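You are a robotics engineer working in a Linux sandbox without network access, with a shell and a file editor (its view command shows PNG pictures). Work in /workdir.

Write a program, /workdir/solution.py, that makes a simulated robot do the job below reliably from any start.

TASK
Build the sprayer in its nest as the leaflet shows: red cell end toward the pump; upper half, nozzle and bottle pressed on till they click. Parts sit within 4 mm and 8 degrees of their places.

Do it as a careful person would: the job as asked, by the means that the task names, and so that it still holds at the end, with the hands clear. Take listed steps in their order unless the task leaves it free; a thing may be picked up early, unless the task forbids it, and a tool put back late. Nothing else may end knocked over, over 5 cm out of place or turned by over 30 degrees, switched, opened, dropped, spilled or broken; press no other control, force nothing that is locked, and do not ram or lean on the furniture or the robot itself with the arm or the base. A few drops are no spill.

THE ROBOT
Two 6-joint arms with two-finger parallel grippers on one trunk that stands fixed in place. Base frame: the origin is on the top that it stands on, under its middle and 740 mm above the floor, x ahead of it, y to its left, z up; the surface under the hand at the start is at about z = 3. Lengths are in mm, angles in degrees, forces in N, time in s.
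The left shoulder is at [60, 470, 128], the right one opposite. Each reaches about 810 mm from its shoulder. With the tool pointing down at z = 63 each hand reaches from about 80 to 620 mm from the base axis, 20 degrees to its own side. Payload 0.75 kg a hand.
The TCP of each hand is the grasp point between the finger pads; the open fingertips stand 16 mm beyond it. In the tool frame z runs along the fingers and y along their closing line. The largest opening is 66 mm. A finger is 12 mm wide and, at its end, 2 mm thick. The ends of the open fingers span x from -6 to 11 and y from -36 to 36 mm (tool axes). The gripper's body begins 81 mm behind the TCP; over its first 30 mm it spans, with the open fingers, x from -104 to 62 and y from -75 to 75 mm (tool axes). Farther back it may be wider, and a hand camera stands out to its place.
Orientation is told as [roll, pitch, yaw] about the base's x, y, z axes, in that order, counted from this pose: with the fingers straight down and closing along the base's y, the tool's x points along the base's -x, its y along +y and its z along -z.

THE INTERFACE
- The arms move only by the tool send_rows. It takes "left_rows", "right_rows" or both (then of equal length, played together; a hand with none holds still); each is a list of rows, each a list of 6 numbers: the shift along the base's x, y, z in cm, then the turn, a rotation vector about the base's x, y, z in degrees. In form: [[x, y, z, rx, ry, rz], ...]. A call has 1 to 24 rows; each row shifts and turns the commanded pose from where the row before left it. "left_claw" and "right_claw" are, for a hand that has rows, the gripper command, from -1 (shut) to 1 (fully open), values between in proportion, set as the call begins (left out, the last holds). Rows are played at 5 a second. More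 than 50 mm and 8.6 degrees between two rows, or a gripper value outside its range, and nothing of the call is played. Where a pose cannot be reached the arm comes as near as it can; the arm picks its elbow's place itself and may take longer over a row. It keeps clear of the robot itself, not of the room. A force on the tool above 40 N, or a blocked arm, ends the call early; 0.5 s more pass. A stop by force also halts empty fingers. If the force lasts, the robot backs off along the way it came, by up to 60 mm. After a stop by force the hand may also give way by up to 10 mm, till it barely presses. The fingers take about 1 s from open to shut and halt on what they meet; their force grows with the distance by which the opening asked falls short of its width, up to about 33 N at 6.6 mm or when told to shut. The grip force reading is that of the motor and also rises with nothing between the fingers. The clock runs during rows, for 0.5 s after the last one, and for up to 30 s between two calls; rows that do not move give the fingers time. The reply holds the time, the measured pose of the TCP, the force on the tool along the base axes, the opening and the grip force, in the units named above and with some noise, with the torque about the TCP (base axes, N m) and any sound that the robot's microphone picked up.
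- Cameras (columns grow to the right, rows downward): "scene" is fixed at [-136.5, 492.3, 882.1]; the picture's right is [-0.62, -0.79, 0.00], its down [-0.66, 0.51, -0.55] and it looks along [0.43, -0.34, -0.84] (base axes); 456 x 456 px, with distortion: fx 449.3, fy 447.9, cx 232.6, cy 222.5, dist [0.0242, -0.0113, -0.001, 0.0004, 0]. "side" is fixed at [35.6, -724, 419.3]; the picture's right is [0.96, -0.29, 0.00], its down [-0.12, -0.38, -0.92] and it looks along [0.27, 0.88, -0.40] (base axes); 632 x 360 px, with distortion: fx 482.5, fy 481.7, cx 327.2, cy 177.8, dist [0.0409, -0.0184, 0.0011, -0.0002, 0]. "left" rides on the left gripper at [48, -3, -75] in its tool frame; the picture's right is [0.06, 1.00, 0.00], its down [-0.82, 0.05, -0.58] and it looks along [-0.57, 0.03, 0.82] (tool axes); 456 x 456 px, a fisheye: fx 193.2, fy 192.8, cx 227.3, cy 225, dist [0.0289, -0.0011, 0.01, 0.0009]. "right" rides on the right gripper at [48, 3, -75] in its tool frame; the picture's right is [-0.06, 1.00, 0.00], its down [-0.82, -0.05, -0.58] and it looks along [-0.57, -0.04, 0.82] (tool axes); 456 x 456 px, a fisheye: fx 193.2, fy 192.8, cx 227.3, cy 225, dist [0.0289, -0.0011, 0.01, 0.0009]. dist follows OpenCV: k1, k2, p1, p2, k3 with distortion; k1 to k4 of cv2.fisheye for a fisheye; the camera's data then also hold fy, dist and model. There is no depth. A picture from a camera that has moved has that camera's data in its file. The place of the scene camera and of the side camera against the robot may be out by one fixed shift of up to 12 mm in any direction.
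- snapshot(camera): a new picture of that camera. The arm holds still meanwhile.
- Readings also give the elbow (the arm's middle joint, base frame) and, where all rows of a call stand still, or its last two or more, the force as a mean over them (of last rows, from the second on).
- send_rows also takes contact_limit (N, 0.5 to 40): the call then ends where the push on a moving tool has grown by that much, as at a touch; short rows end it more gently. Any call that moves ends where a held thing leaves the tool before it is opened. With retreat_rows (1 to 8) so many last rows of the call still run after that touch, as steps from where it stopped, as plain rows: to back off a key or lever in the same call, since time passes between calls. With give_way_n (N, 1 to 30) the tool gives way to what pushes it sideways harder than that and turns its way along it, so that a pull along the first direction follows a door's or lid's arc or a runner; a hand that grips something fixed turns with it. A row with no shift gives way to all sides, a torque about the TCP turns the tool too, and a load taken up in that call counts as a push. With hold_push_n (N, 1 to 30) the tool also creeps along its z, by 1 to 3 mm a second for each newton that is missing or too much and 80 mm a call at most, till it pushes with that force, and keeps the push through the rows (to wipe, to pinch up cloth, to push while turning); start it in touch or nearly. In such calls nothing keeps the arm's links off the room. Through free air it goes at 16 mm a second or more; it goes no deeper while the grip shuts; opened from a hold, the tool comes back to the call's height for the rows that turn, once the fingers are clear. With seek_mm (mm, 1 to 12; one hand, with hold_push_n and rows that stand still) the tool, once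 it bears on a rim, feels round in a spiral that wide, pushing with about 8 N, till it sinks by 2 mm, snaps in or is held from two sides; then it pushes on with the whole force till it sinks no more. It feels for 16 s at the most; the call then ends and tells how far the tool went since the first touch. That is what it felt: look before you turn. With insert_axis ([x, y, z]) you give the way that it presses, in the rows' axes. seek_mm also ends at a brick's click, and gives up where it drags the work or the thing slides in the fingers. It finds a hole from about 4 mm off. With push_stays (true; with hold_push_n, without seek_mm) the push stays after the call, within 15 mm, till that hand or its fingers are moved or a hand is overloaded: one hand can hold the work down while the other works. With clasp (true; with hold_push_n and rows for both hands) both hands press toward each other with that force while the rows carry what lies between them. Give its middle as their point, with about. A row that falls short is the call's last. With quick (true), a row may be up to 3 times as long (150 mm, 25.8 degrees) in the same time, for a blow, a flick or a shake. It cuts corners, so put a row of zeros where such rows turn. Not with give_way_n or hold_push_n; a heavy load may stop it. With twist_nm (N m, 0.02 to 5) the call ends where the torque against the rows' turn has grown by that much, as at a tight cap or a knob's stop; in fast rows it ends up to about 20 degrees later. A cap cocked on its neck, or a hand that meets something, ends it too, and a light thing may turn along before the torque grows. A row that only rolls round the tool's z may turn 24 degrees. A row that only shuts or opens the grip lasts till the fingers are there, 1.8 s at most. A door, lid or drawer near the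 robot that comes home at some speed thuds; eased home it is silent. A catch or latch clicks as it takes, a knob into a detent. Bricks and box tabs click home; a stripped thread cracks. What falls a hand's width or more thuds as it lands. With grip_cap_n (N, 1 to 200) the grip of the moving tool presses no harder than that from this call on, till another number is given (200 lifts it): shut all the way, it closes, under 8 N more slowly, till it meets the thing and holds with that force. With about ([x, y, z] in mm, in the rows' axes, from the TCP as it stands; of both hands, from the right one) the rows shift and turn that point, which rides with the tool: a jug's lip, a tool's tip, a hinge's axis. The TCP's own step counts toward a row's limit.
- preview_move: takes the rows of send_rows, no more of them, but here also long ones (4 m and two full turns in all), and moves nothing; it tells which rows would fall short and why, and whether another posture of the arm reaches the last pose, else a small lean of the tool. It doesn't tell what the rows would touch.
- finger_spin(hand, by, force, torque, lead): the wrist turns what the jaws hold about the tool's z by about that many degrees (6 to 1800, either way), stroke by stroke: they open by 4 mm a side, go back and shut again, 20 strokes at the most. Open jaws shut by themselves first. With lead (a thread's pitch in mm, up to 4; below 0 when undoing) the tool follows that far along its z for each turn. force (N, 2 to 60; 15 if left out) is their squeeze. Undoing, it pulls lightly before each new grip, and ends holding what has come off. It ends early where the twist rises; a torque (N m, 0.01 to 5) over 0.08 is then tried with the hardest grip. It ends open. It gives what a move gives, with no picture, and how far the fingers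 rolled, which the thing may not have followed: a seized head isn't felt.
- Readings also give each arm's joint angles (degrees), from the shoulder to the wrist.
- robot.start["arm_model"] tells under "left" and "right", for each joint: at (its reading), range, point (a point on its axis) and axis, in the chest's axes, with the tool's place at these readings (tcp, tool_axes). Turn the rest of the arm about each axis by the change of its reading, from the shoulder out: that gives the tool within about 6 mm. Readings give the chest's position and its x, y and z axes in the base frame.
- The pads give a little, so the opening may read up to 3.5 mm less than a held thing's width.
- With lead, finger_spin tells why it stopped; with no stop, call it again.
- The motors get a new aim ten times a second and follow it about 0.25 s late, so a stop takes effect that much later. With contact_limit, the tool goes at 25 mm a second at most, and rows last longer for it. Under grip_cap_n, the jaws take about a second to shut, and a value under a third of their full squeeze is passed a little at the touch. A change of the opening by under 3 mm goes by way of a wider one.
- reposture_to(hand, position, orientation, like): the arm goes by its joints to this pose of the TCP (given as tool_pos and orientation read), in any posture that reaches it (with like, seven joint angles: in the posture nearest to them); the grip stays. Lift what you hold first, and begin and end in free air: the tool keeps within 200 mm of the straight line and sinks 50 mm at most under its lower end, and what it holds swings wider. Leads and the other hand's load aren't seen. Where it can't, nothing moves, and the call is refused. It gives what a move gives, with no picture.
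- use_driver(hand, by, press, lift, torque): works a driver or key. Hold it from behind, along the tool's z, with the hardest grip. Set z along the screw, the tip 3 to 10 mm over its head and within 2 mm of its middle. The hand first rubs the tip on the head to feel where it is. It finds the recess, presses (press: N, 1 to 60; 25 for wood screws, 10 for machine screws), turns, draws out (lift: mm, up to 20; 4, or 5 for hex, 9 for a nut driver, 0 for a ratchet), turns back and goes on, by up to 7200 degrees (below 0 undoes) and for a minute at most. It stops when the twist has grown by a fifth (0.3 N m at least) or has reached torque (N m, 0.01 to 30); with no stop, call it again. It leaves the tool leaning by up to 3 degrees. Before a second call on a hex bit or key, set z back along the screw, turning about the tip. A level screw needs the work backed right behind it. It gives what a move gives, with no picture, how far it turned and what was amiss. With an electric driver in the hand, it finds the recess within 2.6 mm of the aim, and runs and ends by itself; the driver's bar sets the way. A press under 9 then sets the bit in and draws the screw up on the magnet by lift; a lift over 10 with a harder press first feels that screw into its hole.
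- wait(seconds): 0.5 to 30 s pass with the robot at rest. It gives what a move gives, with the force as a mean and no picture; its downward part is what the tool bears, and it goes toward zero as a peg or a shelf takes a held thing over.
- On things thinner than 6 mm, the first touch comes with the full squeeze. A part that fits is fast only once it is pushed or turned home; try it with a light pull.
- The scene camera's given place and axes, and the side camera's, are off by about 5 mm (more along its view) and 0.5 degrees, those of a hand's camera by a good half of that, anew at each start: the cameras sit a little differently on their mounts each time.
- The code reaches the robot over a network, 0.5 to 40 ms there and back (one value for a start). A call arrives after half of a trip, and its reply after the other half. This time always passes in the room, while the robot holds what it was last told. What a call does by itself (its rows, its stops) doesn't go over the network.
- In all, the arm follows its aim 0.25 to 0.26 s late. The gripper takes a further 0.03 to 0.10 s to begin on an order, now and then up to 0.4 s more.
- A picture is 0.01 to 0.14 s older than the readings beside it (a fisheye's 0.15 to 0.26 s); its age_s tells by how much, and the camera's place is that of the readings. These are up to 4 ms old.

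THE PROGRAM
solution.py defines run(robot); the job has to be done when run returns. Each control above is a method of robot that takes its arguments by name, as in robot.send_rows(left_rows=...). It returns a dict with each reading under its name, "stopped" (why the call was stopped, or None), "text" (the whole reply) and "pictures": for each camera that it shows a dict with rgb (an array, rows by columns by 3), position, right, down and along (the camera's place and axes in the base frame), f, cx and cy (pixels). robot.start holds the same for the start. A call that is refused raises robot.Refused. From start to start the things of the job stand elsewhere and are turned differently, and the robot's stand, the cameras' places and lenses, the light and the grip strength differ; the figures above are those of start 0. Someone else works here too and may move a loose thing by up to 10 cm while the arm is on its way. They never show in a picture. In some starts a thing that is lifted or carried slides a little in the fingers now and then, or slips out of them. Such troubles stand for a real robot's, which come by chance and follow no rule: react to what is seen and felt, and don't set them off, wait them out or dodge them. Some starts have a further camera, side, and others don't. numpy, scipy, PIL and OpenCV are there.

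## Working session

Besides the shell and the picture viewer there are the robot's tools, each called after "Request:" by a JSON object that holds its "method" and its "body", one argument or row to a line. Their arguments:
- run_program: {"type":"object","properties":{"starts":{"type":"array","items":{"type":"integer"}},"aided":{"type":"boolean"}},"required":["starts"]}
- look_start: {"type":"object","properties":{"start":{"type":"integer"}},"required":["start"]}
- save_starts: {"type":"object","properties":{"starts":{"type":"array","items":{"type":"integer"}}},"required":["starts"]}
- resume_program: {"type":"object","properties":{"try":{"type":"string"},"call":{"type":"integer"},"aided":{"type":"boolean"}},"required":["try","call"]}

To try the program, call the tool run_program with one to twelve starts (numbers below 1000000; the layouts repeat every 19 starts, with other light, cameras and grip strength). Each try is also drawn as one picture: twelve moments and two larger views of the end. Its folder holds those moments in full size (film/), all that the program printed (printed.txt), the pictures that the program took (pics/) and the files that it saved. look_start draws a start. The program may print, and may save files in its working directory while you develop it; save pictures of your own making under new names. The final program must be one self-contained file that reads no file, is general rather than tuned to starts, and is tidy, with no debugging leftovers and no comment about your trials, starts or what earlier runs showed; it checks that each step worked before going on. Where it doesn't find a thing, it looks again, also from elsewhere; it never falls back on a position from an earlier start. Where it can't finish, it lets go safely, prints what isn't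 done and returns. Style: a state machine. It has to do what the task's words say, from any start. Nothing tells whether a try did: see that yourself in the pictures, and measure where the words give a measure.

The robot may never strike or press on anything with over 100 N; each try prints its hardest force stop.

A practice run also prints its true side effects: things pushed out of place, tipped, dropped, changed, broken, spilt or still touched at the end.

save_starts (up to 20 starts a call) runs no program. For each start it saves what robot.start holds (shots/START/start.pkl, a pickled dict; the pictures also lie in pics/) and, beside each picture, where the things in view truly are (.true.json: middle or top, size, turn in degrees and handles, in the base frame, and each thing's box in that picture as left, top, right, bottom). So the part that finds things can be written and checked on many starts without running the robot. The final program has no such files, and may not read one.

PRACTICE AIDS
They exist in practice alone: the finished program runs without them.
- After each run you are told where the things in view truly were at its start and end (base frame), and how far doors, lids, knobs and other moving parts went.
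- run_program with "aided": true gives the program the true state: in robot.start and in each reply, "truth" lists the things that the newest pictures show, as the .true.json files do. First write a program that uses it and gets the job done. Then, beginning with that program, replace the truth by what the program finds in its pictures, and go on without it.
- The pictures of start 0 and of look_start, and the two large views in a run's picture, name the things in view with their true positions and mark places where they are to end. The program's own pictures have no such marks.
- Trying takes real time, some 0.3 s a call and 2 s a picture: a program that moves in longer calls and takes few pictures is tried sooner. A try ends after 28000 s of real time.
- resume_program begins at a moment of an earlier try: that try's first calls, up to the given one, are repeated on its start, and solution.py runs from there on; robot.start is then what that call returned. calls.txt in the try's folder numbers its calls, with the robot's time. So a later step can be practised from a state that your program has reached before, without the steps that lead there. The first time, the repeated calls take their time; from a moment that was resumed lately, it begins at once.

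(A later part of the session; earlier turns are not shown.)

```bash
cd /workdir; ls; ls src dev runs; wc -l src/*.py; cat src/a_geom.py src/b_shapes.py
```

```text
dev
exp1.py
exp2.py
exp3.py
exp4.py
m_left_0.png
m_left_12.png
m_right_0.png
m_right_12.png
m_scene_0.png
m_scene_12.png
m_side_0.png
m_side_12.png
mask.png
mont.py
pics
runs
shots
solution.py
src
start0
v.png
v2.png
dev:
allnest.py
arm0.py
armana.pkl
armana.py
ba.py
ba2.py
base.py
devlog.py
finger_ba.py
finger_fit.py
halves.pkl
halves.py
kin.py
lg.py
mont.py
nest6.pkl
nest_ba.py
plantest.py
plot.py
sagfit.py
small.pkl
small.py
t.py
truth.pkl
undist.py
use.py
vis0.py

runs:
002_start2
003_start6
004_start6
005_start1
006_start1
007_start13
007_start5
007_start6
008_start10
009_start6
010_start6
011_start6
012_start6
013_start1

src:
a_geom.py
b_shapes.py
c_vision.py
d_arm.py
e_parts.py
f_cell.py
  120 src/a_geom.py
   81 src/b_shapes.py
  181 src/c_vision.py
  209 src/d_arm.py
   51 src/e_parts.py
  170 src/f_cell.py
  812 total
import math

import cv2
import numpy as np
from scipy.spatial import ConvexHull
from scipy.spatial.transform import Rotation

RAD = math.pi / 180
DOWN = np.diag([-1.0, 1.0, -1.0, 1.0])


# ---------------------------------------------------------------- geometry (mm, degrees)

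def frame(place=(0, 0, 0), turn=(0, 0, 0)):
    """A pose from a place and a rotation vector."""
    pose = np.eye(4)
    pose[:3, :3] = cv2.Rodrigues(np.asarray(turn, float) * RAD)[0]
    pose[:3, 3] = place
    return pose


def spin(x=0.0, y=0.0, z=0.0):
    return frame(turn=(x, y, z))


def inv(pose):
    back = np.eye(4)
    back[:3, :3] = pose[:3, :3].T
    back[:3, 3] = -pose[:3, :3].T @ pose[:3, 3]
    return back


def carry(pose, points):
    return np.asarray(points, float) @ pose[:3, :3].T + pose[:3, 3]


def gap(to, start):
    """Shift and rotation vector, in the base axes, that lead from one pose to another."""
    turn = Rotation.from_matrix(to[:3, :3] @ start[:3, :3].T).as_rotvec() / RAD
    return np.r_[to[:3, 3] - start[:3, 3], turn]


def moved(pose, step):
    """The pose shifted and, given six numbers, also turned about itself, in the base axes."""
    new = pose.copy()
    new[:3, 3] += step[:3]
    if len(step) > 3:
        new[:3, :3] = frame(turn=step[3:])[:3, :3] @ pose[:3, :3]
    return new


def raised(pose, height):
    return moved(pose, (0, 0, height))


def norm(vectors):
    return np.linalg.norm(vectors, axis=-1)


def unit(vectors):
    return vectors / np.maximum(norm(vectors), 1e-9)[..., None]


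def heading(pose):
    return math.atan2(pose[1, 0], pose[0, 0]) / RAD


def box(x0, x1, y0, y1, z0, z1):
    return np.array([[x, y, z] for x in (x0, x1) for y in (y0, y1) for z in (z0, z1)], float)


def lathe(axis, *rings, centre=(0, 0, 0)):
    """A round body about the x (0) or y (1) axis, from (station, radius) pairs."""
    angle = np.arange(24) * 15 * RAD
    points = np.vstack([np.c_[np.full(24, at), r * np.cos(angle), r * np.sin(angle)] for at, r in rings])
    return (points[:, [1, 0, 2]] if axis else points) + centre


class Shape:
    """A body made of convex solids, each with the tint that sets it off from its background."""

    def __init__(self, *solids):
        self.tints = np.array([tint for tint, _ in solids])
        self.points = np.vstack([points for _, points in solids])
        planes, edges, first, count = [], [], [0], 0
        for number, (_, points) in enumerate(solids):
            hull = ConvexHull(points)
            _, kept, face = np.unique(hull.equations.round(5), axis=0, return_index=True, return_inverse=True)
            face = face.ravel() + first[-1]
            for i, (corners, beside) in enumerate(zip(hull.simplices + count, hull.neighbors)):
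                edges += [(corners[k - 1], corners[k - 2], face[i], face[j], number)
                          for k, j in enumerate(beside) if face[i] < face[j]]
            planes.append(hull.equations[kept])
            first.append(first[-1] + len(kept))
            count += len(points)
        self.planes, self.edges, self.first = np.vstack(planes), np.array(edges), first[:-1]

    def outline(self, eye, spacing):
        """Points spread over the solids' outlines as seen from the eye, their outward directions and solids."""
        facing = self.planes[:, :3] @ eye + self.planes[:, 3] > 0
        edges = self.edges[(facing[self.edges[:, 2]] != facing[self.edges[:, 3]]) & (self.tints[self.edges[:, 4]] != '')]
        a, b = self.points[edges[:, 0]], self.points[edges[:, 1]]
        length = norm(unit(b - eye) - unit(a - eye))
        reach = np.r_[0, np.cumsum(length)]
        along = np.arange(spacing / 2, reach[-1], spacing)
        i = np.searchsorted(reach, along) - 1
        share = (along - reach[i]) / length[i]
        points = a[i] + (b[i] - a[i]) * share[:, None]
        out = unit(np.cross(b[i] - a[i], points - eye))
        bulge = self.planes[edges[i, 2], :3] + self.planes[edges[i, 3], :3]
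        self.last = edges[i, 0], edges[i, 1], share  #DEV
        return points, out * np.sign((out * bulge).sum(1))[:, None], edges[i, 4]

    def pierced(self, eye, points, margin=0.0):
        """Where the ray to each point enters each solid, as a share of its length; inf where it misses."""
        rate = (points - eye) @ self.planes[:, :3].T
        at = (margin - self.planes[:, 3] - self.planes[:, :3] @ eye) / np.where(np.abs(rate) < 1e-9, 1e-9, rate)
        enter = np.maximum.reduceat(np.where(rate <= -1e-9, at, 0), self.first, axis=1)
        leave = np.minimum.reduceat(np.where(rate > -1e-9, at, np.inf), self.first, axis=1)
        return np.where(enter < leave, enter, np.inf)


# ---------------------------------------------------------------- shapes of the things, in their own frames

def finger_shape(opening):
    """Both fingers in the tool frame: a wedge at the end of each, and an envelope of the rest."""
    tip = [[-1.7, 0.1, 15.4], [7.7, 0.1, 15.4], [-1.7, 2.6, 15.4], [7.7, 2.6, 15.4],
           [-20, 5.2, -35], [15, 5.2, -35], [-20, 24.3, -35], [17.8, 24.3, -35]]
    root = [[-9, 7.5, 0], [10.6, 7.5, 0], [-21, 4, -33], [-32, 4, -70], [25, 4, -70], [-32, 42, -70], [25, 42, -70],
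            [18, 28, -33]]
    return Shape(*[(tint, (np.array(points) + [0, opening / 2, 0]) * [1, side, 1]) for side in (-1, 1)
                   for tint, points in (('dark', tip), ('', root), ('', box(-30, 19, 22, 90, -80, -35)))])


def slab(length, width, height):
    """A grey plate; the skirt leaves out its lower edges, which lie in shade."""
    x, y = length / 2, width / 2
    return [('grey', box(-x, x, -y, y, 0, height)), ('', box(-x - 2, x + 2, -y - 2, y + 2, 0, 1))]


def post(x, y, angle):
    """One of the nest's chamfered posts, by the middle of its inner face and the way that it stands off."""
    profile = [(0, 8), (7.1, 8), (7.1, 25.8), (3, 25.8), (0, 22.8)]
    return 'dark', carry(frame((x, y, 0), (0, 0, angle)), [[out, side, z] for out, z in profile for side in (-5.6, 5.6)])


def oval(angles, width, height, power):
    """Points (x, z) on a rounded oval."""
    wave = np.c_[np.cos(angles * RAD), np.sin(angles * RAD)]
    return np.sign(wave) * np.abs(wave) ** (2 / power) * [width, height]


def trough(outer, inner, y0, y1):
    """A thin wall between two (x, z) curves, drawn out along y, as convex strips."""
    return [np.array([[x, y, z] for x, z in np.r_[outer[i:i + 2], inner[i:i + 2]] for y in (y0, y1)])
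            for i in range(len(outer) - 1)]


def housing(side, depth, power, profile, *extras):
    """A housing half, below (-1) or above (1) the parting plane: barrel along y, handle toward -x."""
    angles = np.linspace(0, 180, 11)
    solids = trough(oval(angles, 31, depth, power), oval(angles, 28.5, depth - 2.5, power), -99.8, 99.8)
    angles = np.linspace(0, 180, 7)
    solids += [carry(frame((0, -58.2, 0), (0, 0, 90)), strip)
               for strip in trough(oval(angles, 14, 14, 2), oval(angles, 13, 13, 2), 26, 34.5)]
    outer = np.array([(-30, 88.8), (-85.5, 92.4), (-143.6, 96.4), (-149.4, 95), (-149.8, 31.4), (-145, 20.2),
                      (-136.4, 11.6), (-123.4, 8.1), (-75, 5.1), (-30, 2.2)])
    inner = np.array([(-30, 53), (-61.4, 56.4), (-121, 59.2), (-131.5, 55.5), (-135.2, 39.5), (-131.1, 30.4),
                      (-124, 24), (-110.8, 22), (-75, 20.4), (-30, 18.6)])
    across = unit(outer - inner)
    for i in range(len(outer) - 1):
        solids.append(np.array([[*point, z] for inset, z in profile for k in (i, i + 1)
                                for point in (outer[k] - inset * across[k], inner[k] + inset * across[k])]))
    solids.append(np.array([[x, y, z] for inset, z in profile for x in (-30, inset - 43) for y in (10, 70)]))
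    for y, fillet in ((54, -6), (19.2, 7.4)):
        solids.append(np.array([[*point, z] for point in ((-43, y), (-43 - abs(fillet), y), (-43, y + fillet))
                                for _, z in profile[:2]]))
    return Shape(*[('shell', solid * [1, 1, side]) for solid in solids + list(extras)])


def end_plate(half_thickness):
    rim = oval(np.arange(28) * 360 / 28, 28.1, 16.8, 2.46)
    return 'white', np.array([[x, y, z] for x, z in rim for y in (-half_thickness, half_thickness)])


NEST = Shape(*slab(220.4, 240.2, 8),
             ('dark', box(-85.6, 8, 64.4, 88, 8, 13.4)), ('dark', box(-66.4, 7.7, 9.3, 15.9, 8, 13.4)),
             post(90.6, 89.3, 0), post(90.4, -82.1, 0), post(25.8, -86.2, 180),
             post(-5.9, 2.3, -90), post(-79.9, 98.2, 90), post(-93.2, 59.9, 180))
TRAY = Shape(*slab(269.1, 179.3, 6))
LOWER = housing(-1, 17.9, 2.5, [(-0.2, 0), (0.1, 1), (5, 13.5)], box(29, 32.6, -11.7, 79.6, 0, 3.4))
UPPER = housing(1, 18.9, 2.74, [(0.2, 0), (0.4, 10.7), (1.5, 12.6)])
CELL = Shape(('cell', lathe(0, (-24.3, 7), (24.3, 7))))
PUMP = Shape(('any', lathe(0, (-30, 11.7), (3, 11.7))), ('any', lathe(0, (3, 12), (28.5, 12), (30, 10.5))))
COLLAR = Shape(('white', lathe(0, (-11.3, 12.2), (11.3, 12.2))), ('white', lathe(0, (-11.3, 13.2), (-8.3, 13.2))),
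               ('white', lathe(0, (8.3, 13.2), (11.3, 13.2))))
MUZZLE = Shape(end_plate(2.4), ('white', lathe(1, (-2.4, 3.9), (-9.7, 3.9), (-10.7, 2.9))))
PANEL = Shape(end_plate(3.0))
NOZZLE = Shape(('blue', lathe(1, (10, 8.45), (-6.7, 8.45), (-9.8, 5.6), (-10.1, 1.5))))
BOTTLE = Shape(('white', lathe(0, (-54.5, 16), (-51, 18), (18.8, 18), (30.4, 9.4))),
               ('white', lathe(0, (30.4, 9.4), (52.3, 9.4), (53.8, 8.2))))
```

```bash
cd /workdir; cat src/c_vision.py src/d_arm.py
```

```text
# ---------------------------------------------------------------- pictures and what they tell

class View:
    """One picture of a hand's fisheye camera."""

    def __init__(self, picture):
        self.rgb = cv2.GaussianBlur(picture['rgb'].astype(np.float32), (0, 0), 0.5)
        self.focal = np.array([picture['f'], picture['fy']])
        self.centre = np.array([picture['cx'], picture['cy']])
        self.dist = np.array(picture['dist'])
        u, _, v = np.linalg.svd(np.array([picture['right'], picture['down'], picture['along']]).T)
        self.told = frame(picture['position'])
        self.told[:3, :3] = u @ v
        self.pose = self.told
        red, green, blue = cv2.split(self.rgb + 8)
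        cool = 2 * (blue - red) / (blue + red)
        self.tints = {'dark': -np.log(red + green + blue + 70), 'white': blue / 128, 'shell': blue / 128,
                      'grey': cool, 'blue': cool, 'cell': 2 * (red + blue - 2 * green) / (red + blue + 2 * green),
                      'any': cv2.merge([green / 128, cool * 2])}

    def pixels(self, points):
        local = carry(inv(self.pose), points)
        off = np.maximum(norm(local[..., :2]), 1e-9)
        angle = np.arctan2(off, local[..., 2])
        bent = angle * np.polyval(np.r_[self.dist[::-1], 1], angle ** 2)
        return self.centre + self.focal * local[..., :2] * (bent / off)[..., None]

    def covers(self, pixels):
        """Whether pixels lie in the lens's circle and above the gripper's body."""
        return (norm(pixels - self.centre) < 1.1 * self.focal[0]) & (pixels[..., 1] < self.centre[1] + 0.6 * self.focal[1])

    def edges(self, pixels, normals, tints, span):
        """How far along each normal the nearest clear fall of its tint lies; nan where there is none."""
        steps = np.arange(-span - 1, span + 1.01, 0.5)
        found = np.full(len(pixels), np.nan)
        for tint in set(tints):
            i = np.flatnonzero(tints == tint)
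            line = pixels[i, None] + normals[i, None] * steps[None, :, None]
            side = normals[i, None, ::-1] * [1, -1]
            level = sum(cv2.remap(self.tints[tint], (line + k * side).astype(np.float32), None, cv2.INTER_LINEAR)
                        for k in (-1, 0, 1)) / 3
            fall = level[:, :-2] - level[:, 2:]
            fall = (norm(fall) if tint == 'any' else fall) * self.covers(line[:, 1:-1])
            peak = (fall[:, 1:-1] >= fall[:, :-2]) & (fall[:, 1:-1] >= fall[:, 2:])
            merit = np.where(peak, fall[:, 1:-1], 0) * np.exp(-0.5 * (steps[2:-2] / (0.8 * span)) ** 2)
            row, j = np.arange(len(i)), merit.argmax(1)
            a, b, c = fall[row, j], fall[row, j + 1], fall[row, j + 2]
            fine = np.clip(0.5 * (a - c) / np.minimum(a - 2 * b + c, -1e-9), -0.5, 0.5)
            found[i] = np.where(merit[row, j] > 0.04, steps[j + 2] + 0.5 * fine, np.nan)
        return found


class Thing:
    """A body with its believed pose: in the base frame, or in the tool frame of the arm that holds it."""

    def __init__(self, name, shape, world):
        self.name, self.shape = name, shape
        self.own, self.holder, self.known = np.eye(4), None, False
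        self.slot = world.enlist(np.ones(6))

    @property
    def pose(self):
        return self.holder.pose() @ self.own if self.holder else self.own

    def state(self):
        return self.own

    def restore(self, state, change):
        self.own = state @ frame(change[:3], change[3:])


class World:
    """One Kalman filter over the poses of all things and the errors of both arms' readings."""

    def __init__(self):
        self.cov = np.zeros((0, 0))
        self.things, self.arms = [], []

    def enlist(self, doubt):
        start = len(self.cov)
        self.cov = np.pad(self.cov, (0, len(doubt)))
        slot = np.arange(start, len(self.cov))
        self.cov[slot, slot] = np.square(doubt)
        return slot

    def add(self, name, shape):
        self.things.append(Thing(name, shape, self))
        return self.things[-1]

    def suppose(self, thing, pose, doubt, holder=None):
        """Believe a new pose, with this doubt along and about the thing's own axes."""
        thing.own, thing.holder, thing.known = pose, holder, True
        self.cov[thing.slot] = self.cov[:, thing.slot] = 0
        self.loosen(thing, doubt)

    def loosen(self, thing, doubt):
        self.cov[thing.slot, thing.slot] += np.square(doubt)

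    def doubt(self, thing):
        return np.sqrt(self.cov[thing.slot, thing.slot])

    def outline(self, view, thing, poses):
        """The points of a thing's outline that should show as edges, with their outward directions and tints."""
        eye, pose = view.pose[:3, 3], poses[thing]
        size = np.ptp(thing.shape.points, axis=0).max() / norm(carry(pose, thing.shape.points.mean(0)) - eye)
        points, out, solids = thing.shape.outline(carry(inv(pose), eye), np.clip(size / 25, 0.008, 0.03))
        points, out, tints = carry(pose, points), out @ pose[:3, :3].T, thing.shape.tints[solids]
        probes = points + out * 0.006 * norm(points - eye)[:, None]
        shows = view.covers(view.pixels(points))
        for other, place in poses.items():
            back = inv(place)
            margin = 1.2 if other is not thing and other.holder else 0.0
            depth = other.shape.pierced(carry(back, eye), carry(back, probes), margin)
            alike = (tints[:, None] == other.shape.tints) & np.isfinite(depth)
            shows &= ~(alike | (depth < 1)).any(1)
        thing.shows = shows  #DEV
        return points[shows], out[shows], tints[shows]

    def equations(self, view, arm, thing, sample, span):
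        """Misfits of a thing's outline in pixels, and how they change with each of the filter's unknowns."""
        points, out, tints = sample
        pixels = view.pixels(points)
        slope = np.stack([view.pixels(points + 0.1 * axis) - pixels for axis in np.eye(3)], 1) / 0.1
        run = np.einsum('ni,nij->nj', np.cross(out, unit(points - view.pose[:3, 3])), slope)
        normals = unit(run[:, ::-1] * [1, -1])
        normals *= np.sign(np.einsum('ni,nij,nj->n', out, slope, normals))[:, None]
        misfit = view.edges(pixels, normals, tints, span)
        pull = np.einsum('nij,nj->ni', slope, normals)
        rows = np.zeros((len(points), len(self.cov)))
        pose = thing.pose
        rows[:, thing.slot] = np.c_[pull @ pose[:3, :3], np.cross(points - pose[:3, 3], pull) @ pose[:3, :3] * RAD]
        if thing.holder is not arm:
            rows[:, arm.slot] = -np.c_[pull, np.cross(points - arm.pose()[:3, 3], pull) * RAD] @ arm.error_map()
        return misfit, rows, pixels

    def fit(self, view, arm, things, commit=True):
        """Fit the things' outlines to a picture. Gives for each the share of its outline found, and its length."""
        owners = self.things + self.arms
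        states = [owner.state() for owner in owners]
        change, size = np.zeros(len(self.cov)), len(self.cov)
        scores, info = {}, np.zeros((size, size))
        spans = {}
        for shrink in (1, 1, 0.7, 0.5, 0.35, 0.25, 0.15, 0, 0):
            view.pose = arm.pose() @ arm.mount
            poses = {thing: thing.pose for thing in self.things if thing.known}
            info, pull = np.zeros((size, size)), np.zeros(size)
            view.marks = []  #DEV
            for thing in things:
                sample = self.outline(view, thing, poses)
                if len(sample[0]) < 8:
                    scores[thing] = (0.0, 0)
                    continue
                if thing not in spans:
                    rows = self.equations(view, arm, thing, sample, 2)[1]
                    spans[thing] = min(2.5 * np.sqrt(((rows @ self.cov) * rows).sum(1).mean()), 14)
                span = 2 + shrink * spans[thing]
                misfit, rows, pixels = self.equations(view, arm, thing, sample, span)
                view.marks.append((pixels, misfit))  #DEV
                scores[thing] = (float(np.mean(np.abs(misfit) < 1)), len(misfit))
                spread, misfit = span / 4, np.nan_to_num(misfit, nan=1e3)
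                weight = (1 + (misfit / spread) ** 2) ** -1.5 / spread ** 2 * min(0.3, 30 / len(misfit))
                info += rows.T @ (rows * weight[:, None])
                pull += rows.T @ (weight * misfit)
            change = self.cov @ np.linalg.solve(np.eye(size) + info @ self.cov, pull + info @ change)
            for owner, state in zip(owners, states):
                owner.restore(state, change[owner.slot])
        if commit:
            cov = np.linalg.solve(np.eye(size) + self.cov @ info, self.cov)
            self.cov = (cov + cov.T) / 2
        view.pose = arm.pose() @ arm.mount
        return scores

    def memo(self):
        return self.cov.copy(), [owner.state() for owner in self.things + self.arms]

    def recall(self, memo):
        self.cov = memo[0].copy()
        for owner, state in zip(self.things + self.arms, memo[1]):
            owner.restore(state, np.zeros(len(owner.slot)))


# ---------------------------------------------------------------- the arms

class Trouble(Exception):
    """A step did not go as it should."""


class Arm:
    """One arm: its kinematics, the errors of its readings, and moves that allow for its joints' friction."""

    JOINTS = [0, 1, 3, 4, 5, 6]
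    FRICTION = np.array([0.15, 0.8, 0.33, 0.17, 0.17, 0.15])
    DRIFT = np.array([1.2, 1.2, 1.2, 0.4, 0.4, 0.4])

    def __init__(self, robot, side, world):
        self.robot, self.side, self.world = robot, side, world
        start, model = robot.start, robot.start['arm_model'][side]
        chest = np.array(start['chest position']).round()
        self.zero = np.array(model['at'])[self.JOINTS]
        self.range = np.array(model['range'])[self.JOINTS]
        self.pivots = np.array(model['point'])[self.JOINTS] + chest
        self.axes = unit(np.array(model['axis'])[self.JOINTS])
        u, _, v = np.linalg.svd(np.array(model['tool_axes']).T)
        self.rest = frame(np.array(model['tcp']) + chest)
        self.rest[:3, :3] = u @ v
        self.q, self.aim, self.sag = self.zero.copy(), self.zero.copy(), np.zeros(6)
        self.error = np.zeros(12)
        self.slot = world.enlist(np.r_[np.full(6, 1.6), self.DRIFT])
        world.arms.append(self)
        self.fingers = world.add(side + ' fingers', None)
        world.suppose(self.fingers, np.eye(4), (3, 3, 4, 0.2, 0.2, 0.2), self)
        self.opening, self.held, self.sounds = None, None, []
        self.take(start)
        self.told_mount = inv(self.chain(self.q)[0]) @ View(start['pictures'][side]).told
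        self.mount = self.told_mount

    def chain(self, q):
        """The tool's pose at these joint angles, and its change per degree of each joint."""
        link, pivots, axes = np.eye(4), [], []
        for pivot, axis, angle in zip(self.pivots, self.axes, q - self.zero):
            pivots.append(carry(link, pivot))
            axes.append(link[:3, :3] @ axis)
            joint = frame(turn=axis * angle)
            joint[:3, 3] = pivot - joint[:3, :3] @ pivot
            link = link @ joint
        tool = link @ self.rest
        return tool, np.c_[np.cross(axes, tool[:3, 3] - pivots) * RAD, axes].T

    def solve(self, tool, q):
        """Joint angles near q that give this pose by the readings, or None."""
        weight = np.array([1, 1, 1, 3, 3, 3.0])
        for _ in range(30):
            now, slope = self.chain(q)
            miss, slope = gap(tool, now) * weight, slope * weight[:, None]
            if norm(miss) < 0.005:
                return q
            step = np.linalg.solve(slope.T @ slope + 0.002 * np.eye(6), slope.T @ miss)
            q = q + step * min(1, 25 / np.abs(step).max())
        return None

    def posture(self, tool, margin=0.0):
        """Joint angles, well inside the arm's reach, that truly put the tool at this pose, or None."""
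        tool = moved(tool, -self.error[6:])
        out, now = tool[:3, 3] - 200 * tool[:3, 2] - self.pivots[1], self.rest[:3, 3] - self.pivots[1]
        q = self.zero.copy()
        q[0] += (math.atan2(out[1], out[0]) - math.atan2(now[1], now[0])) / RAD * self.axes[0, 2]
        now, slope = self.chain(q)
        q[5] += gap(tool, now)[3:] @ slope[3:, 5]
        q = self.solve(tool, q)
        if q is None:
            return None
        q = (q - self.error[:6] + 180) % 360 - 180
        low = np.maximum(self.range[:, 0] + 3, [-180, -180, 26, -100, 15, -180]) + margin
        high = np.minimum(self.range[:, 1] - 3, [180, 180, 180, 100, 180, 180]) - margin
        return q if (q > low).all() and (q < high).all() else None

    def pose(self):
        """Where the tool truly is."""
        return moved(self.chain(self.q + self.error[:6])[0], self.error[6:])

    def error_map(self):
        return np.c_[self.chain(self.q + self.error[:6])[1], np.eye(6)]

    def state(self):
        return self.error

    def restore(self, state, change):
        self.error = state + change

    def arrive(self, tool):
        """Take a new reading of the pose; what was known of the local error fades with the way gone."""
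        way = gap(tool, self.chain(self.q)[0])
        q = self.solve(tool, self.q)
        self.q = self.q if q is None else q
        keep = math.exp(-(norm(way[:3]) + 2 * norm(way[3:])) / 200)
        local, cov = self.slot[6:], self.world.cov
        self.error = self.error * np.repeat([1, keep], 6)
        cov[local] *= keep
        cov[:, local] *= keep
        cov[local, local] += self.DRIFT ** 2 * (1 - keep ** 2)

    def take(self, reply):
        tool = frame(reply[self.side + '_tool_pos'])
        tool[:3, :3] = Rotation.from_euler('xyz', reply[self.side + '_orientation'], degrees=True).as_matrix()
        self.arrive(tool @ DOWN)
        self.force = np.array(reply[self.side + '_wrist_force'])
        self.reply = reply
        self.sounds += [line for line in reply.get('text', '').lower().split('\n') if 'sound' in line or 'click' in line]
        opening = reply[self.side + '_opening']
        if self.opening is None or abs(opening - self.opening) > 0.3:
            self.opening, self.fingers.shape = opening, finger_shape(opening)

    def snap(self):
        view = View(self.robot.snapshot(camera=self.side)['pictures'][self.side])
        self.arrive(view.told @ inv(self.told_mount))
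        local = self.slot[6:]
        self.world.cov[local, local] += (self.DRIFT * 0.25) ** 2
        view.pose = self.pose() @ self.mount
        return view

    def play(self, aims, still=0, opening=None, **options):
        """Command these joint angles one after the other. False if the call was cut short."""
        poses = [self.chain(q)[0] for q in [self.aim] + aims]
        rows = [(gap(b, a) * [0.1, 0.1, 0.1, 1, 1, 1]).tolist() for a, b in zip(poses, poses[1:])] + [[0.0] * 6] * still
        if opening is not None:
            options[self.side + '_claw'] = float(np.clip(opening / 33 - 1, -1, 1))
        for first in range(0, len(rows), 24):
            reply = self.robot.send_rows(**{self.side + '_rows': rows[first:first + 24]}, **options)
            self.take(reply)
            if reply['stopped'] or 'out of reach' in reply['text']:
                print('CUT', self.side, reply['stopped'], [l for l in reply['text'].split('\n') if 'reach' in l])  #DEV
                self.aim = self.q + self.sag
                return False
        self.aim = aims[-1] if aims else self.aim
        return True

    def line(self, start, goal, stride=35.0):
        """Joint angles on the way from one posture to another, with the tool on a straight line."""
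        first = self.chain(start)[0]
        way = self.chain(goal)[0][:3, 3] - first[:3, 3]
        count = math.ceil(max(norm(way) / stride, np.abs(goal - start).max() / (stride / 5), 1))
        path = []
        for share in np.arange(1, count + 1) / count:
            q = start + (goal - start) * share
            tool = self.chain(q)[0]
            tool[:3, 3] = first[:3, 3] + way * share
            straight = self.solve(tool, q)
            path.append(q if straight is None else straight)
        return path

    def follow(self, path, still=0, learn=0.6, **options):
        """Lead the joints along a path, each one ahead by its friction; learn their sag from what is left."""
        aims, slack = [self.aim], self.aim - self.q - self.sag
        for before, q in zip([self.q] + path, path):
            slack = np.where(np.abs(q - before) > 0.02, self.FRICTION * np.sign(q - before), slack)
            aims += self.ramp(aims[-1], q + self.sag + slack)
        done = self.play(aims[1:], still, **options)
        if done:
            self.sag = self.sag + learn * np.clip(path[-1] - self.q, -2, 2)
        return done

    def lean(self, *steps, still=0, **options):
        """Shift the command by these steps and leave the rest to the arm's softness: for work in contact."""
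        aims = [self.aim]
        for step in steps:
            q = self.solve(moved(self.chain(aims[-1])[0], np.asarray(step, float)), aims[-1])
            aims += self.ramp(aims[-1], aims[-1] if q is None else q)
        return self.play(aims[1:], still, **options)

    def ramp(self, start, end):
        """Joint aims from one to another, in steps that fit in a row."""
        way = gap(self.chain(end)[0], self.chain(start)[0])
        count = math.ceil(max(norm(way[:3]) / 46, norm(way[3:]) / 8, 1))
        return [start + (end - start) * share for share in np.arange(1, count + 1) / count]

    def trim(self, tool, weight):
        """One small move toward a pose, made with those joints alone that are worth breaking loose."""
        slope = self.error_map()[:, :6] * weight[:, None]
        miss = gap(tool, self.pose()) * weight
        best = None
        for choice in range(1, 64):
            loose = (choice >> np.arange(6)) & 1 > 0
            step = np.zeros(6)
            step[loose] = np.linalg.lstsq(slope[:, loose], miss, rcond=None)[0]
            cost = np.sum((miss - slope @ step) ** 2) + np.sum((0.1 * slope[:, loose]) ** 2)
            if best is None or cost < best[0]:
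                best = cost, loose, step
        _, loose, step = best
        goal = self.q + step
        done = self.play(self.ramp(self.aim, np.where(loose, goal + self.sag + self.FRICTION * np.sign(step), self.aim)), 1)
        if done:
            self.sag = self.sag + 0.35 * np.clip(goal - self.q, -0.8, 0.8) * loose
        return done

    def settle(self, tool, within, weight=(1, 1, 0.3, 0.4, 0.4, 0.4), tries=10):
        """Trim in free air until the tool is this near to a pose."""
        weight = np.array(weight)
        for i in range(tries):
            if norm(gap(tool, self.pose()) * weight) < within * (1 + i / tries):
                break
            self.trim(tool, weight)
        print('   settle', i, gap(tool, self.pose()).round(1))  #DEV

    def go(self, tool, stride=35.0, still=0, **options):
        goal = self.posture(tool)
        if goal is None:
            raise Trouble('a pose is out of the %s arm\'s reach' % self.side)
        return self.follow(self.line(self.q, goal, stride), still, **options)
```

```bash
cd /workdir; cat src/e_parts.py src/f_cell.py; cat exp4.py; cat dev/devlog.py
```

```text
# ---------------------------------------------------------------- the parts, their grips and their places

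class Grip:
    """Where the pads meet a part, in its own frame. With yaw 0 they close along its y."""

    def __init__(self, point, width, yaw=0.0, bite=4.0, room=9.0, cost=0.0):
        self.point, self.width, self.yaw, self.bite, self.room, self.cost = point, width, yaw, bite, room, cost

    def tools(self):
        """Each pose of the tool that makes this grip, with how awkward it is."""
        for flip in (0, 180):
            for tilt in (0, 10, -10, 20, -20, 30, -30, 38, -38, 45, -45):
                yield (frame(self.point, (0, 0, self.yaw + flip)) @ spin(y=tilt) @ DOWN @ frame((-3, 0, self.bite - 15.4)),
                       self.cost + abs(tilt) / 10)


def handle_grips(height):
    grips = [Grip((x, 9.5 - 0.05 * x, height), 15, -3, room=10, cost=0.5 + abs(x + 84) / 30) for x in (-84, -108)]
    grips += [Grip((x, 70.6 - 0.056 * x, height), 35, -3.2, room=9, cost=abs(x + 66) / 30) for x in (-66, -88, -110)]
    return grips + [Grip((-142.3, 40, height), 14.5, 90, room=10, cost=3.5)]


class Part:
    """A part: its seat in the lower half's frame, the way it goes in, and its place on the tray if it has one."""

    def __init__(self, name, shape, seat, grips, free, drop=0.0, entry=(0, 0, -1), stock=None, lying=0.0):
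        self.name, self.shape, self.seat, self.grips, self.free = name, shape, seat, grips, free
        self.drop, self.entry, self.stock, self.lying = drop, np.array(entry, float), stock, lying


HOUSING_IN_NEST = frame((58.2, -0.2, 27.5))
TRAY_BESIDE_NEST = frame((20, -245.3, 0))
PARTS = {part.name: part for part in [
    Part('lower half', LOWER, frame(), handle_grips(-6.5), 20, lying=20.5),
    Part('cell', CELL, frame((-98.8, 80.3, -5)), [Grip((0, 0, 0), 14.3, bite=3.5)], 12, drop=7, lying=7.2),
    Part('pump', PUMP, frame((0, 12, 0), (0, 0, -90)), [Grip((0, 0, 0), 24, bite=4)], 13, drop=5, lying=12),
    Part('collar', COLLAR, frame((-26.7, -57.9, 0)), [Grip((0, 0, 7), 22.6, 90, bite=4, room=6)], 8,
         stock=frame((-75, 3.9, 20))),
    Part('muzzle plate', MUZZLE, frame((0, -95, 0)), [Grip((0, 0, 11), 4.9, bite=4.5, room=7)], 9,
         stock=frame((89.8, -32.1, 23.3))),
    Part('switch panel', PANEL, frame((0, 94.5, 0)), [Grip((0, 0, 11), 6, bite=4.5, room=7), Grip((0, 0, 6.5), 55.5, 90, bite=3.5, room=5, cost=1.5)], 9,
         stock=frame((89.9, 41.3, 23.3))),
    Part('upper half', UPPER, frame(), handle_grips(7), 8),
    Part('nozzle', NOZZLE, frame((0, -107.5, 0)), [Grip((0, -1, 0), 17, 90, bite=4, room=7)], 13, entry=(0, 1, 0),
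         stock=frame((28.9, -61.9, 15.3))),
    Part('bottle', BOTTLE, frame((-73, -57.9, 0)), [Grip((-5, 0, 0), 36, bite=6)], 23, entry=(1, 0, 0),
         stock=frame((-66.1, -57.2, 24.3))),
]}
HAND = np.array([[x, y, z] for x in (-104, -20, 62) for y in (-75, 0, 75) for z in (-81, -111)], float)


# ---------------------------------------------------------------- the workplace: looking, travelling, gripping

class Bench:
    """Both arms and what is known of the things on the table."""

    CRUISE = 95

    def __init__(self, robot):
        self.robot, self.world = robot, World()
        self.arms = [Arm(robot, side, self.world) for side in ('left', 'right')]
        self.nest, self.tray = self.world.add('nest', NEST), self.world.add('tray', TRAY)
        self.things = {name: self.world.add(name, part.shape) for name, part in PARTS.items()}
        self.lower = self.things['lower half']
        self.seated = []

    def calibrate(self, arm, view):
        """Find where the camera sits against the fingers."""
        if self.world.fit(view, arm, [arm.fingers])[arm.fingers][0] < 0.7:
            self.world.suppose(arm.fingers, np.eye(4), (3, 3, 4, 0.2, 0.2, 0.2), arm)
            return False
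        arm.mount = inv(arm.fingers.own) @ arm.mount
        self.world.suppose(arm.fingers, np.eye(4), np.zeros(6), arm)
        return True

    def study(self, arm, view, *things):
        """Fit these things and the fixed ones to a picture; give those that it bears out."""
        anchors = [self.nest, self.tray] + [self.lower] * (self.lower in self.seated)
        things = [thing for thing in dict.fromkeys(anchors + list(things)) if thing.known]
        memo = self.world.memo()
        scores = self.world.fit(view, arm, things)
        print('   look', len(self.robot.log) - 1, arm.side[0], ' '.join('%s %.2f/%d' % (t.name, *scores[t]) for t in things if scores[t][1]))  #DEV
        self.robot.note(view)  #DEV
        seen = [thing for thing in things if scores[thing][0] > 0.45]
        if any(scores[thing][1] and thing not in seen for thing in things):
            self.world.recall(memo)
            self.world.fit(view, arm, seen)
        return seen

    def look(self, arm, *things):
        return self.study(arm, arm.snap(), *things)

    def intrusion(self, points):
        """How deep points lie in the room behind the nest where the leaflet stands, or in the robot's own stand."""
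        x, y, z = carry(inv(self.nest.own), points).T
        depth = np.min([x - 160 - 0.5 * z, 160 - y, y + 410, 405 - x, 290 - z], 0) if self.nest.known else 0 * z
        depth = np.maximum(depth, 62 - norm(points[:, :2]))
        for arm in self.arms:
            depth = np.maximum(depth, np.minimum(95 - norm(points[:, :2] - arm.pivots[0, :2]), 190 - z))
        return max(depth.max(), 0)

    def cramped(self, tool, load=None):
        """How far the hand, and what it carries, would reach into room that is better left alone."""
        hand = carry(tool, HAND)
        points = hand if load is None else np.vstack([hand, carry(tool @ load.own, load.shape.points[::7])])
        return max(self.intrusion(points), 3 * (48 - hand[:, 2].min()))

    def above(self, arm, tool, height):
        """The posture over a pose at a height, drawn in toward the shoulder as far as the reach demands."""
        tool = raised(tool, max(height - tool[2, 3], 0))
        inward = np.r_[unit(arm.pivots[0, :2] - tool[:2, 3]), 0]
        for draw in range(0, 120, 8):
            q = arm.posture(moved(tool, inward * draw))
            if q is not None:
                return q
        return None

    def travel(self, arm, tool, **options):
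        """Go to a pose by way of a safe height, round the leaflet and the robot's stand."""
        goal = arm.posture(tool)
        if goal is None:
            raise Trouble('a pose is out of the %s arm\'s reach' % arm.side)
        way, stops = gap(tool, arm.pose()), [arm.q, goal]
        if norm(way[:2]) > 25 or np.abs(goal - arm.q).max() > 15:
            self.make_way(arm)
            ends = [self.above(arm, end, self.CRUISE) for end in (arm.pose(), tool)]
            first, last = [stop if end is None else end for stop, end in zip(stops, ends)]
            stops = [arm.q, first, *self.detour(arm, first, last), last, goal]
        path = [q for a, b in zip(stops, stops[1:]) if b is goal or np.abs(a - b).max() > 0.3 for q in arm.line(a, b)]
        if not arm.follow(path, still=2, **options):
            raise Trouble('the %s arm was stopped on its way' % arm.side)

    def detour(self, arm, first, last):
        """A posture to pass through, if the straight way is cramped."""
        def worst(*stops):
            return max(self.cramped(arm.chain(q)[0], arm.held) for a, b in zip(stops, stops[1:]) for q in arm.line(a, b, 70))
        best = worst(first, last), []
        if best[0] <= worst(first, first) + 3 or best[0] <= worst(last, last) + 3:
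            return []
        for share in (0.5, 0.15, 0.85):
            for step in ((0, 0, 90), (-70, 0, 70), (0, 70, 70), (-70, 70, 50), (70, 0, 70), (0, -70, 70), (-130, 0, 50)):
                q = first + (last - first) * share
                tool = arm.chain(q)[0]
                tool[:3, 3] = (arm.chain(first)[0] + arm.chain(last)[0])[:3, 3] / 2 + step
                q = arm.solve(tool, q)
                if q is not None and arm.posture(tool) is not None:
                    best = min(best, (worst(first, q, last) + 1, [q]), key=lambda option: option[0])
        return best[1]

    def home(self, arm):
        return frame((270, 0.8 * arm.pivots[0, 1], 170)) @ DOWN

    def make_way(self, arm):
        """Send the other arm to its own side."""
        other = self.arms[arm is self.arms[0]]
        if abs(other.pose()[1, 3]) < 0.6 * abs(other.pivots[0, 1]) or other.pose()[2, 3] < 130:
            first, last = self.above(other, other.pose(), 130), other.posture(self.home(other))
            first = other.q if first is None else first
            stops = [other.q, first, *self.detour(other, first, last), last]
            other.follow([q for a, b in zip(stops, stops[1:]) for q in other.line(a, b)])

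    def plan(self, thing, target):
        """The least awkward arm, grip and tool pose (in the thing's frame) that take a thing to a target."""
        options = [(cost + (self.cramped(thing.pose @ hold) + self.cramped(target @ hold)) / 5, grip, hold)
                   for grip in PARTS[thing.name].grips for hold, cost in grip.tools()]
        best = None
        for cost, grip, hold in sorted(options, key=lambda option: option[0]):
            if cost > (best[0] if best else 15):
                break
            for arm in self.arms:
                postures = [arm.posture(pose @ hold, 3) for pose in (thing.pose, target)]
                if all(q is not None for q in postures):
                    total = cost + sum(max(50 - q[2], 0) / 20 + abs(q[5]) / 1000 for q in postures)
                    if best is None or total < best[0]:
                        best = total, arm, grip, hold
        return best and best[1:]

    def pick(self, thing, arm, grip, hold):
        """Grip a thing, lift it, and see how it lies in the fingers."""
        def over(back):
            return thing.pose @ hold @ frame((0, 0, -back))
        top = thing.shape.points[:, 2].max() - grip.point[2] + grip.bite
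        self.travel(arm, over(top + 30), opening=grip.width + 2 * grip.room)
        self.world.loosen(thing, (2, 2, 0.3, 0.3, 0.3, 2))
        if thing not in self.look(arm, thing):
            thing.known = False
            raise Trouble('the %s is not where it was' % thing.name)
        arm.go(over(top + 4), 15, still=2)
        if thing not in self.look(arm, thing):
            thing.known = False
            raise Trouble('the %s is not where it was' % thing.name)
        arm.settle(over(top + 4), 1.2)
        arm.go(over(0), 6, still=1, learn=0.3)
        arm.settle(over(0), 0.9, (0.7, 0.7, 1, 0.3, 0.3, 0.3), 5)
        arm.play([], 8, opening=0)
        own = inv(arm.pose()) @ thing.pose
        print('   gripped', thing.name, arm.opening, gap(own, inv(hold)).round(1), arm.reply[arm.side + '_finger_force'])  #DEV
        if not grip.width - 5 < arm.opening < grip.width + 2.5:
            arm.play([], 6, opening=grip.width + 2 * grip.room)
            arm.go(over(top + 20), 15)
            raise Trouble('the fingers did not close on the %s' % thing.name)
        own[1, 3] -= carry(own, grip.point)[1]
        self.world.suppose(thing, own, (1.5, 1.5, 1.5, 2, 2, 2), arm)
        arm.held, arm.grip = thing, grip
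        arm.go(raised(arm.pose(), 10), 4, learn=0)
        arm.follow(arm.line(arm.q, self.above(arm, arm.pose(), 70), 15), still=2)
        seen = self.look(arm, thing)
        print('   in hand', gap(thing.own, inv(hold)).round(1), self.world.doubt(thing), arm.opening)  #DEV
        if thing not in seen:
            raise Trouble('the %s is not in the hand' % thing.name)

    def let_go(self, arm, room=4.0):
        """Open the fingers a little and draw the hand back."""
        thing, pose = arm.held, arm.held.pose
        arm.held = None
        arm.play([], 6, opening=arm.grip.width + 2 * room)
        self.world.suppose(thing, pose, (1.5, 1.5, 2, 2, 2, 2))
        arm.go(arm.pose() @ frame((0, 0, -12)), 5, learn=0)
        arm.go(arm.pose() @ frame((0, 0, -25)), 15, still=4, opening=66)
def run(robot):
    robot = Log(robot)
    try:
        b = aided_boot(robot, Bench); w = b.world
        for name in ['lower half']:
            t = b.things[name]; part = PARTS[name]
            goal = lambda up=0: moved(b.nest.pose @ HOUSING_IN_NEST, -part.entry * up)
            arm, grip, hold = b.plan(t, goal()); print(name, arm.side, grip.point, hold[:3, :3].round(1).tolist())
            b.pick(t, arm, grip, hold); checkpoint(b, 'picked')
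            tool = lambda up: goal(up) @ inv(t.own)
            b.travel(arm, tool(50)); w.loosen(t, (.5,) * 6); b.look(arm, t)
            arm.go(tool(part.free), 15, still=2); b.look(arm, t); arm.settle(tool(part.free), 0.7); report(b, name)
            for up in (15, 10, 5, 0):
                arm.go(tool(up), 5, still=1, learn=0.3); print(up, gap(tool(up), arm.pose()), arm.force)
            b.look(arm, t); report(b, name)
            for i in range(8):
                arm.lean((0, 0, -2), still=2); print('press', gap(tool(0), arm.pose()), arm.force, arm.reply['left_wrist_torque'], arm.aim - arm.q - arm.sag)
            b.look(arm, t); report(b, name)
            arm.go(arm.pose(), learn=0, still=1)
            b.let_go(arm); b.look(arm, t); report(b, name); b.seated.append(t); checkpoint(b, name)
    finally:
        robot.save()

import pickle, os, time, glob, sys
np.set_printoptions(precision=2, suppress=True, linewidth=200)
class Log:
    def __init__(s, robot):
        s._r = robot; s.start = robot.start; s.Refused = robot.Refused; s.log = [('start', {}, s._strip(robot.start))]; s.marks = {}; s.base = 0
    def _strip(s, r):
        r = dict(r); r['pictures'] = {c: dict(p) for c, p in r.get('pictures', {}).items()}; return r
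    def __getattr__(s, name):
        def f(**kw):
            r = getattr(s._r, name)(**kw); s.log.append((name, kw, s._strip(r))); return r
        return f
    def note(s, view): s.marks[len(s.log) - 1] = (view.marks, view.pose.copy())
    def truth(s, name=None):
        T = {}
        for l in s.log:
            for t in (l[2] or {}).get('truth', []): T[t['name']] = t
        return T if name is None else T.get(TRUE[name])
    def save(s):
        pickle.dump(s.log, open('log.pkl', 'wb')); pickle.dump(s.marks, open('marks.pkl', 'wb'))
TRUE = {'lower half': 'lower housing half', 'upper half': 'upper housing half', 'cell': 'purple battery cell', 'pump': 'sprayer pump', 'collar': 'flanged bottle collar', 'muzzle plate': 'muzzle plate', 'switch panel': 'black-keyed switch panel', 'nozzle': 'spray nozzle', 'bottle': 'sprayer bottle'}
ARMKEYS = ('q', 'aim', 'sag', 'error', 'mount', 'told_mount', 'opening', 'zero', 'range', 'pivots', 'axes', 'rest')
def checkpoint(b, tag):
    n = len(b.robot.log) - 1
    d = dict(n=n, cov=b.world.cov, things=[(t.own, t.holder and t.holder.side, t.known) for t in b.world.things], seated=[t.name for t in b.seated], start=b.robot.start,
             arms=[({k: getattr(a, k) for k in ARMKEYS}, a.held and (a.held.name, PARTS[a.held.name].grips.index(a.grip))) for a in b.arms], clock=[l[2]['clock'] for l in b.robot.log if l[2] and 'clock' in l[2]][-1])
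    pickle.dump(d, open(f'cp_{n:04d}.pkl', 'wb')); print('CHECKPOINT', tag, 'call', n, 'clock', d['clock'])
def resume(robot, path, cls):
    d = pickle.load(open(glob.glob(path)[0], 'rb')); now = robot.start; robot.start = d['start']; b = cls(robot); robot.log = [('start', {}, d['start'])] + [('skip', {}, None)] * (d['n'] - 1) + [('now', {}, now)]
    S = {a.side: a for a in b.arms}; b.world.cov = d['cov']
    for t, (own, h, k) in zip(b.world.things, d['things']): t.own, t.holder, t.known = own, S.get(h), k
    for a, (v, held) in zip(b.arms, d['arms']):
        a.__dict__.update(v); a.fingers.shape = finger_shape(a.opening)
        if held: a.held = b.things[held[0]]; a.grip = PARTS[held[0]].grips[held[1]]
    b.seated = [b.things[n] for n in d['seated']]
    return b
def true_pose(name, x):
    c = np.array(x['centre'], float); yaw = x['yaw']
    if 'half' in name: return frame((c[0], c[1], 20.6 if 'lower' in name else 0), (0, 0, yaw + 90)) @ frame((58.5, 0, 0)) @ spin(y=-2.45 if 'lower' in name else 0)
    if name == 'cell': return frame(c, (0, 0, yaw + 90))
    if name == 'pump': return frame(c, (0, 0, yaw)) @ frame((-17, 0, 0))
def aided_boot(robot, cls):
    b = cls(robot); T = robot.truth(); w = b.world
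    off = ((np.array(T['sprayer bottle']['centre'][:2]) - [239, -322]) / 50).round() * 50
    w.suppose(b.nest, frame((285.2 + off[0], -19.6 + off[1], 0)), (1, 1, .01, .01, .01, .1)); w.suppose(b.tray, b.nest.own @ TRAY_BESIDE_NEST, (1, 1, .01, .01, .01, .1))
    for a in b.arms:
        v = View(robot.start['pictures'][a.side]); print(b.calibrate(a, v)); w.fit(v, a, [b.nest, b.tray], commit=False); b.study(a, v)
    for n, p in PARTS.items():
        w.suppose(b.things[n], b.tray.own @ p.stock if p.stock is not None else true_pose(n, T[TRUE[n]]), (1, 1, .3, .5, .5, 1))
    return b
def report(b, name):
    t = b.things[name]; x = b.robot.truth(name)
    print('   REL', name, gap(inv(b.lower.pose if t is not b.lower else b.nest.pose @ HOUSING_IN_NEST) @ t.pose, PARTS[name].seat).round(1), 'truth', x and (x['centre'], x['yaw'], x['tilt'], x['foot_top_z']))
```

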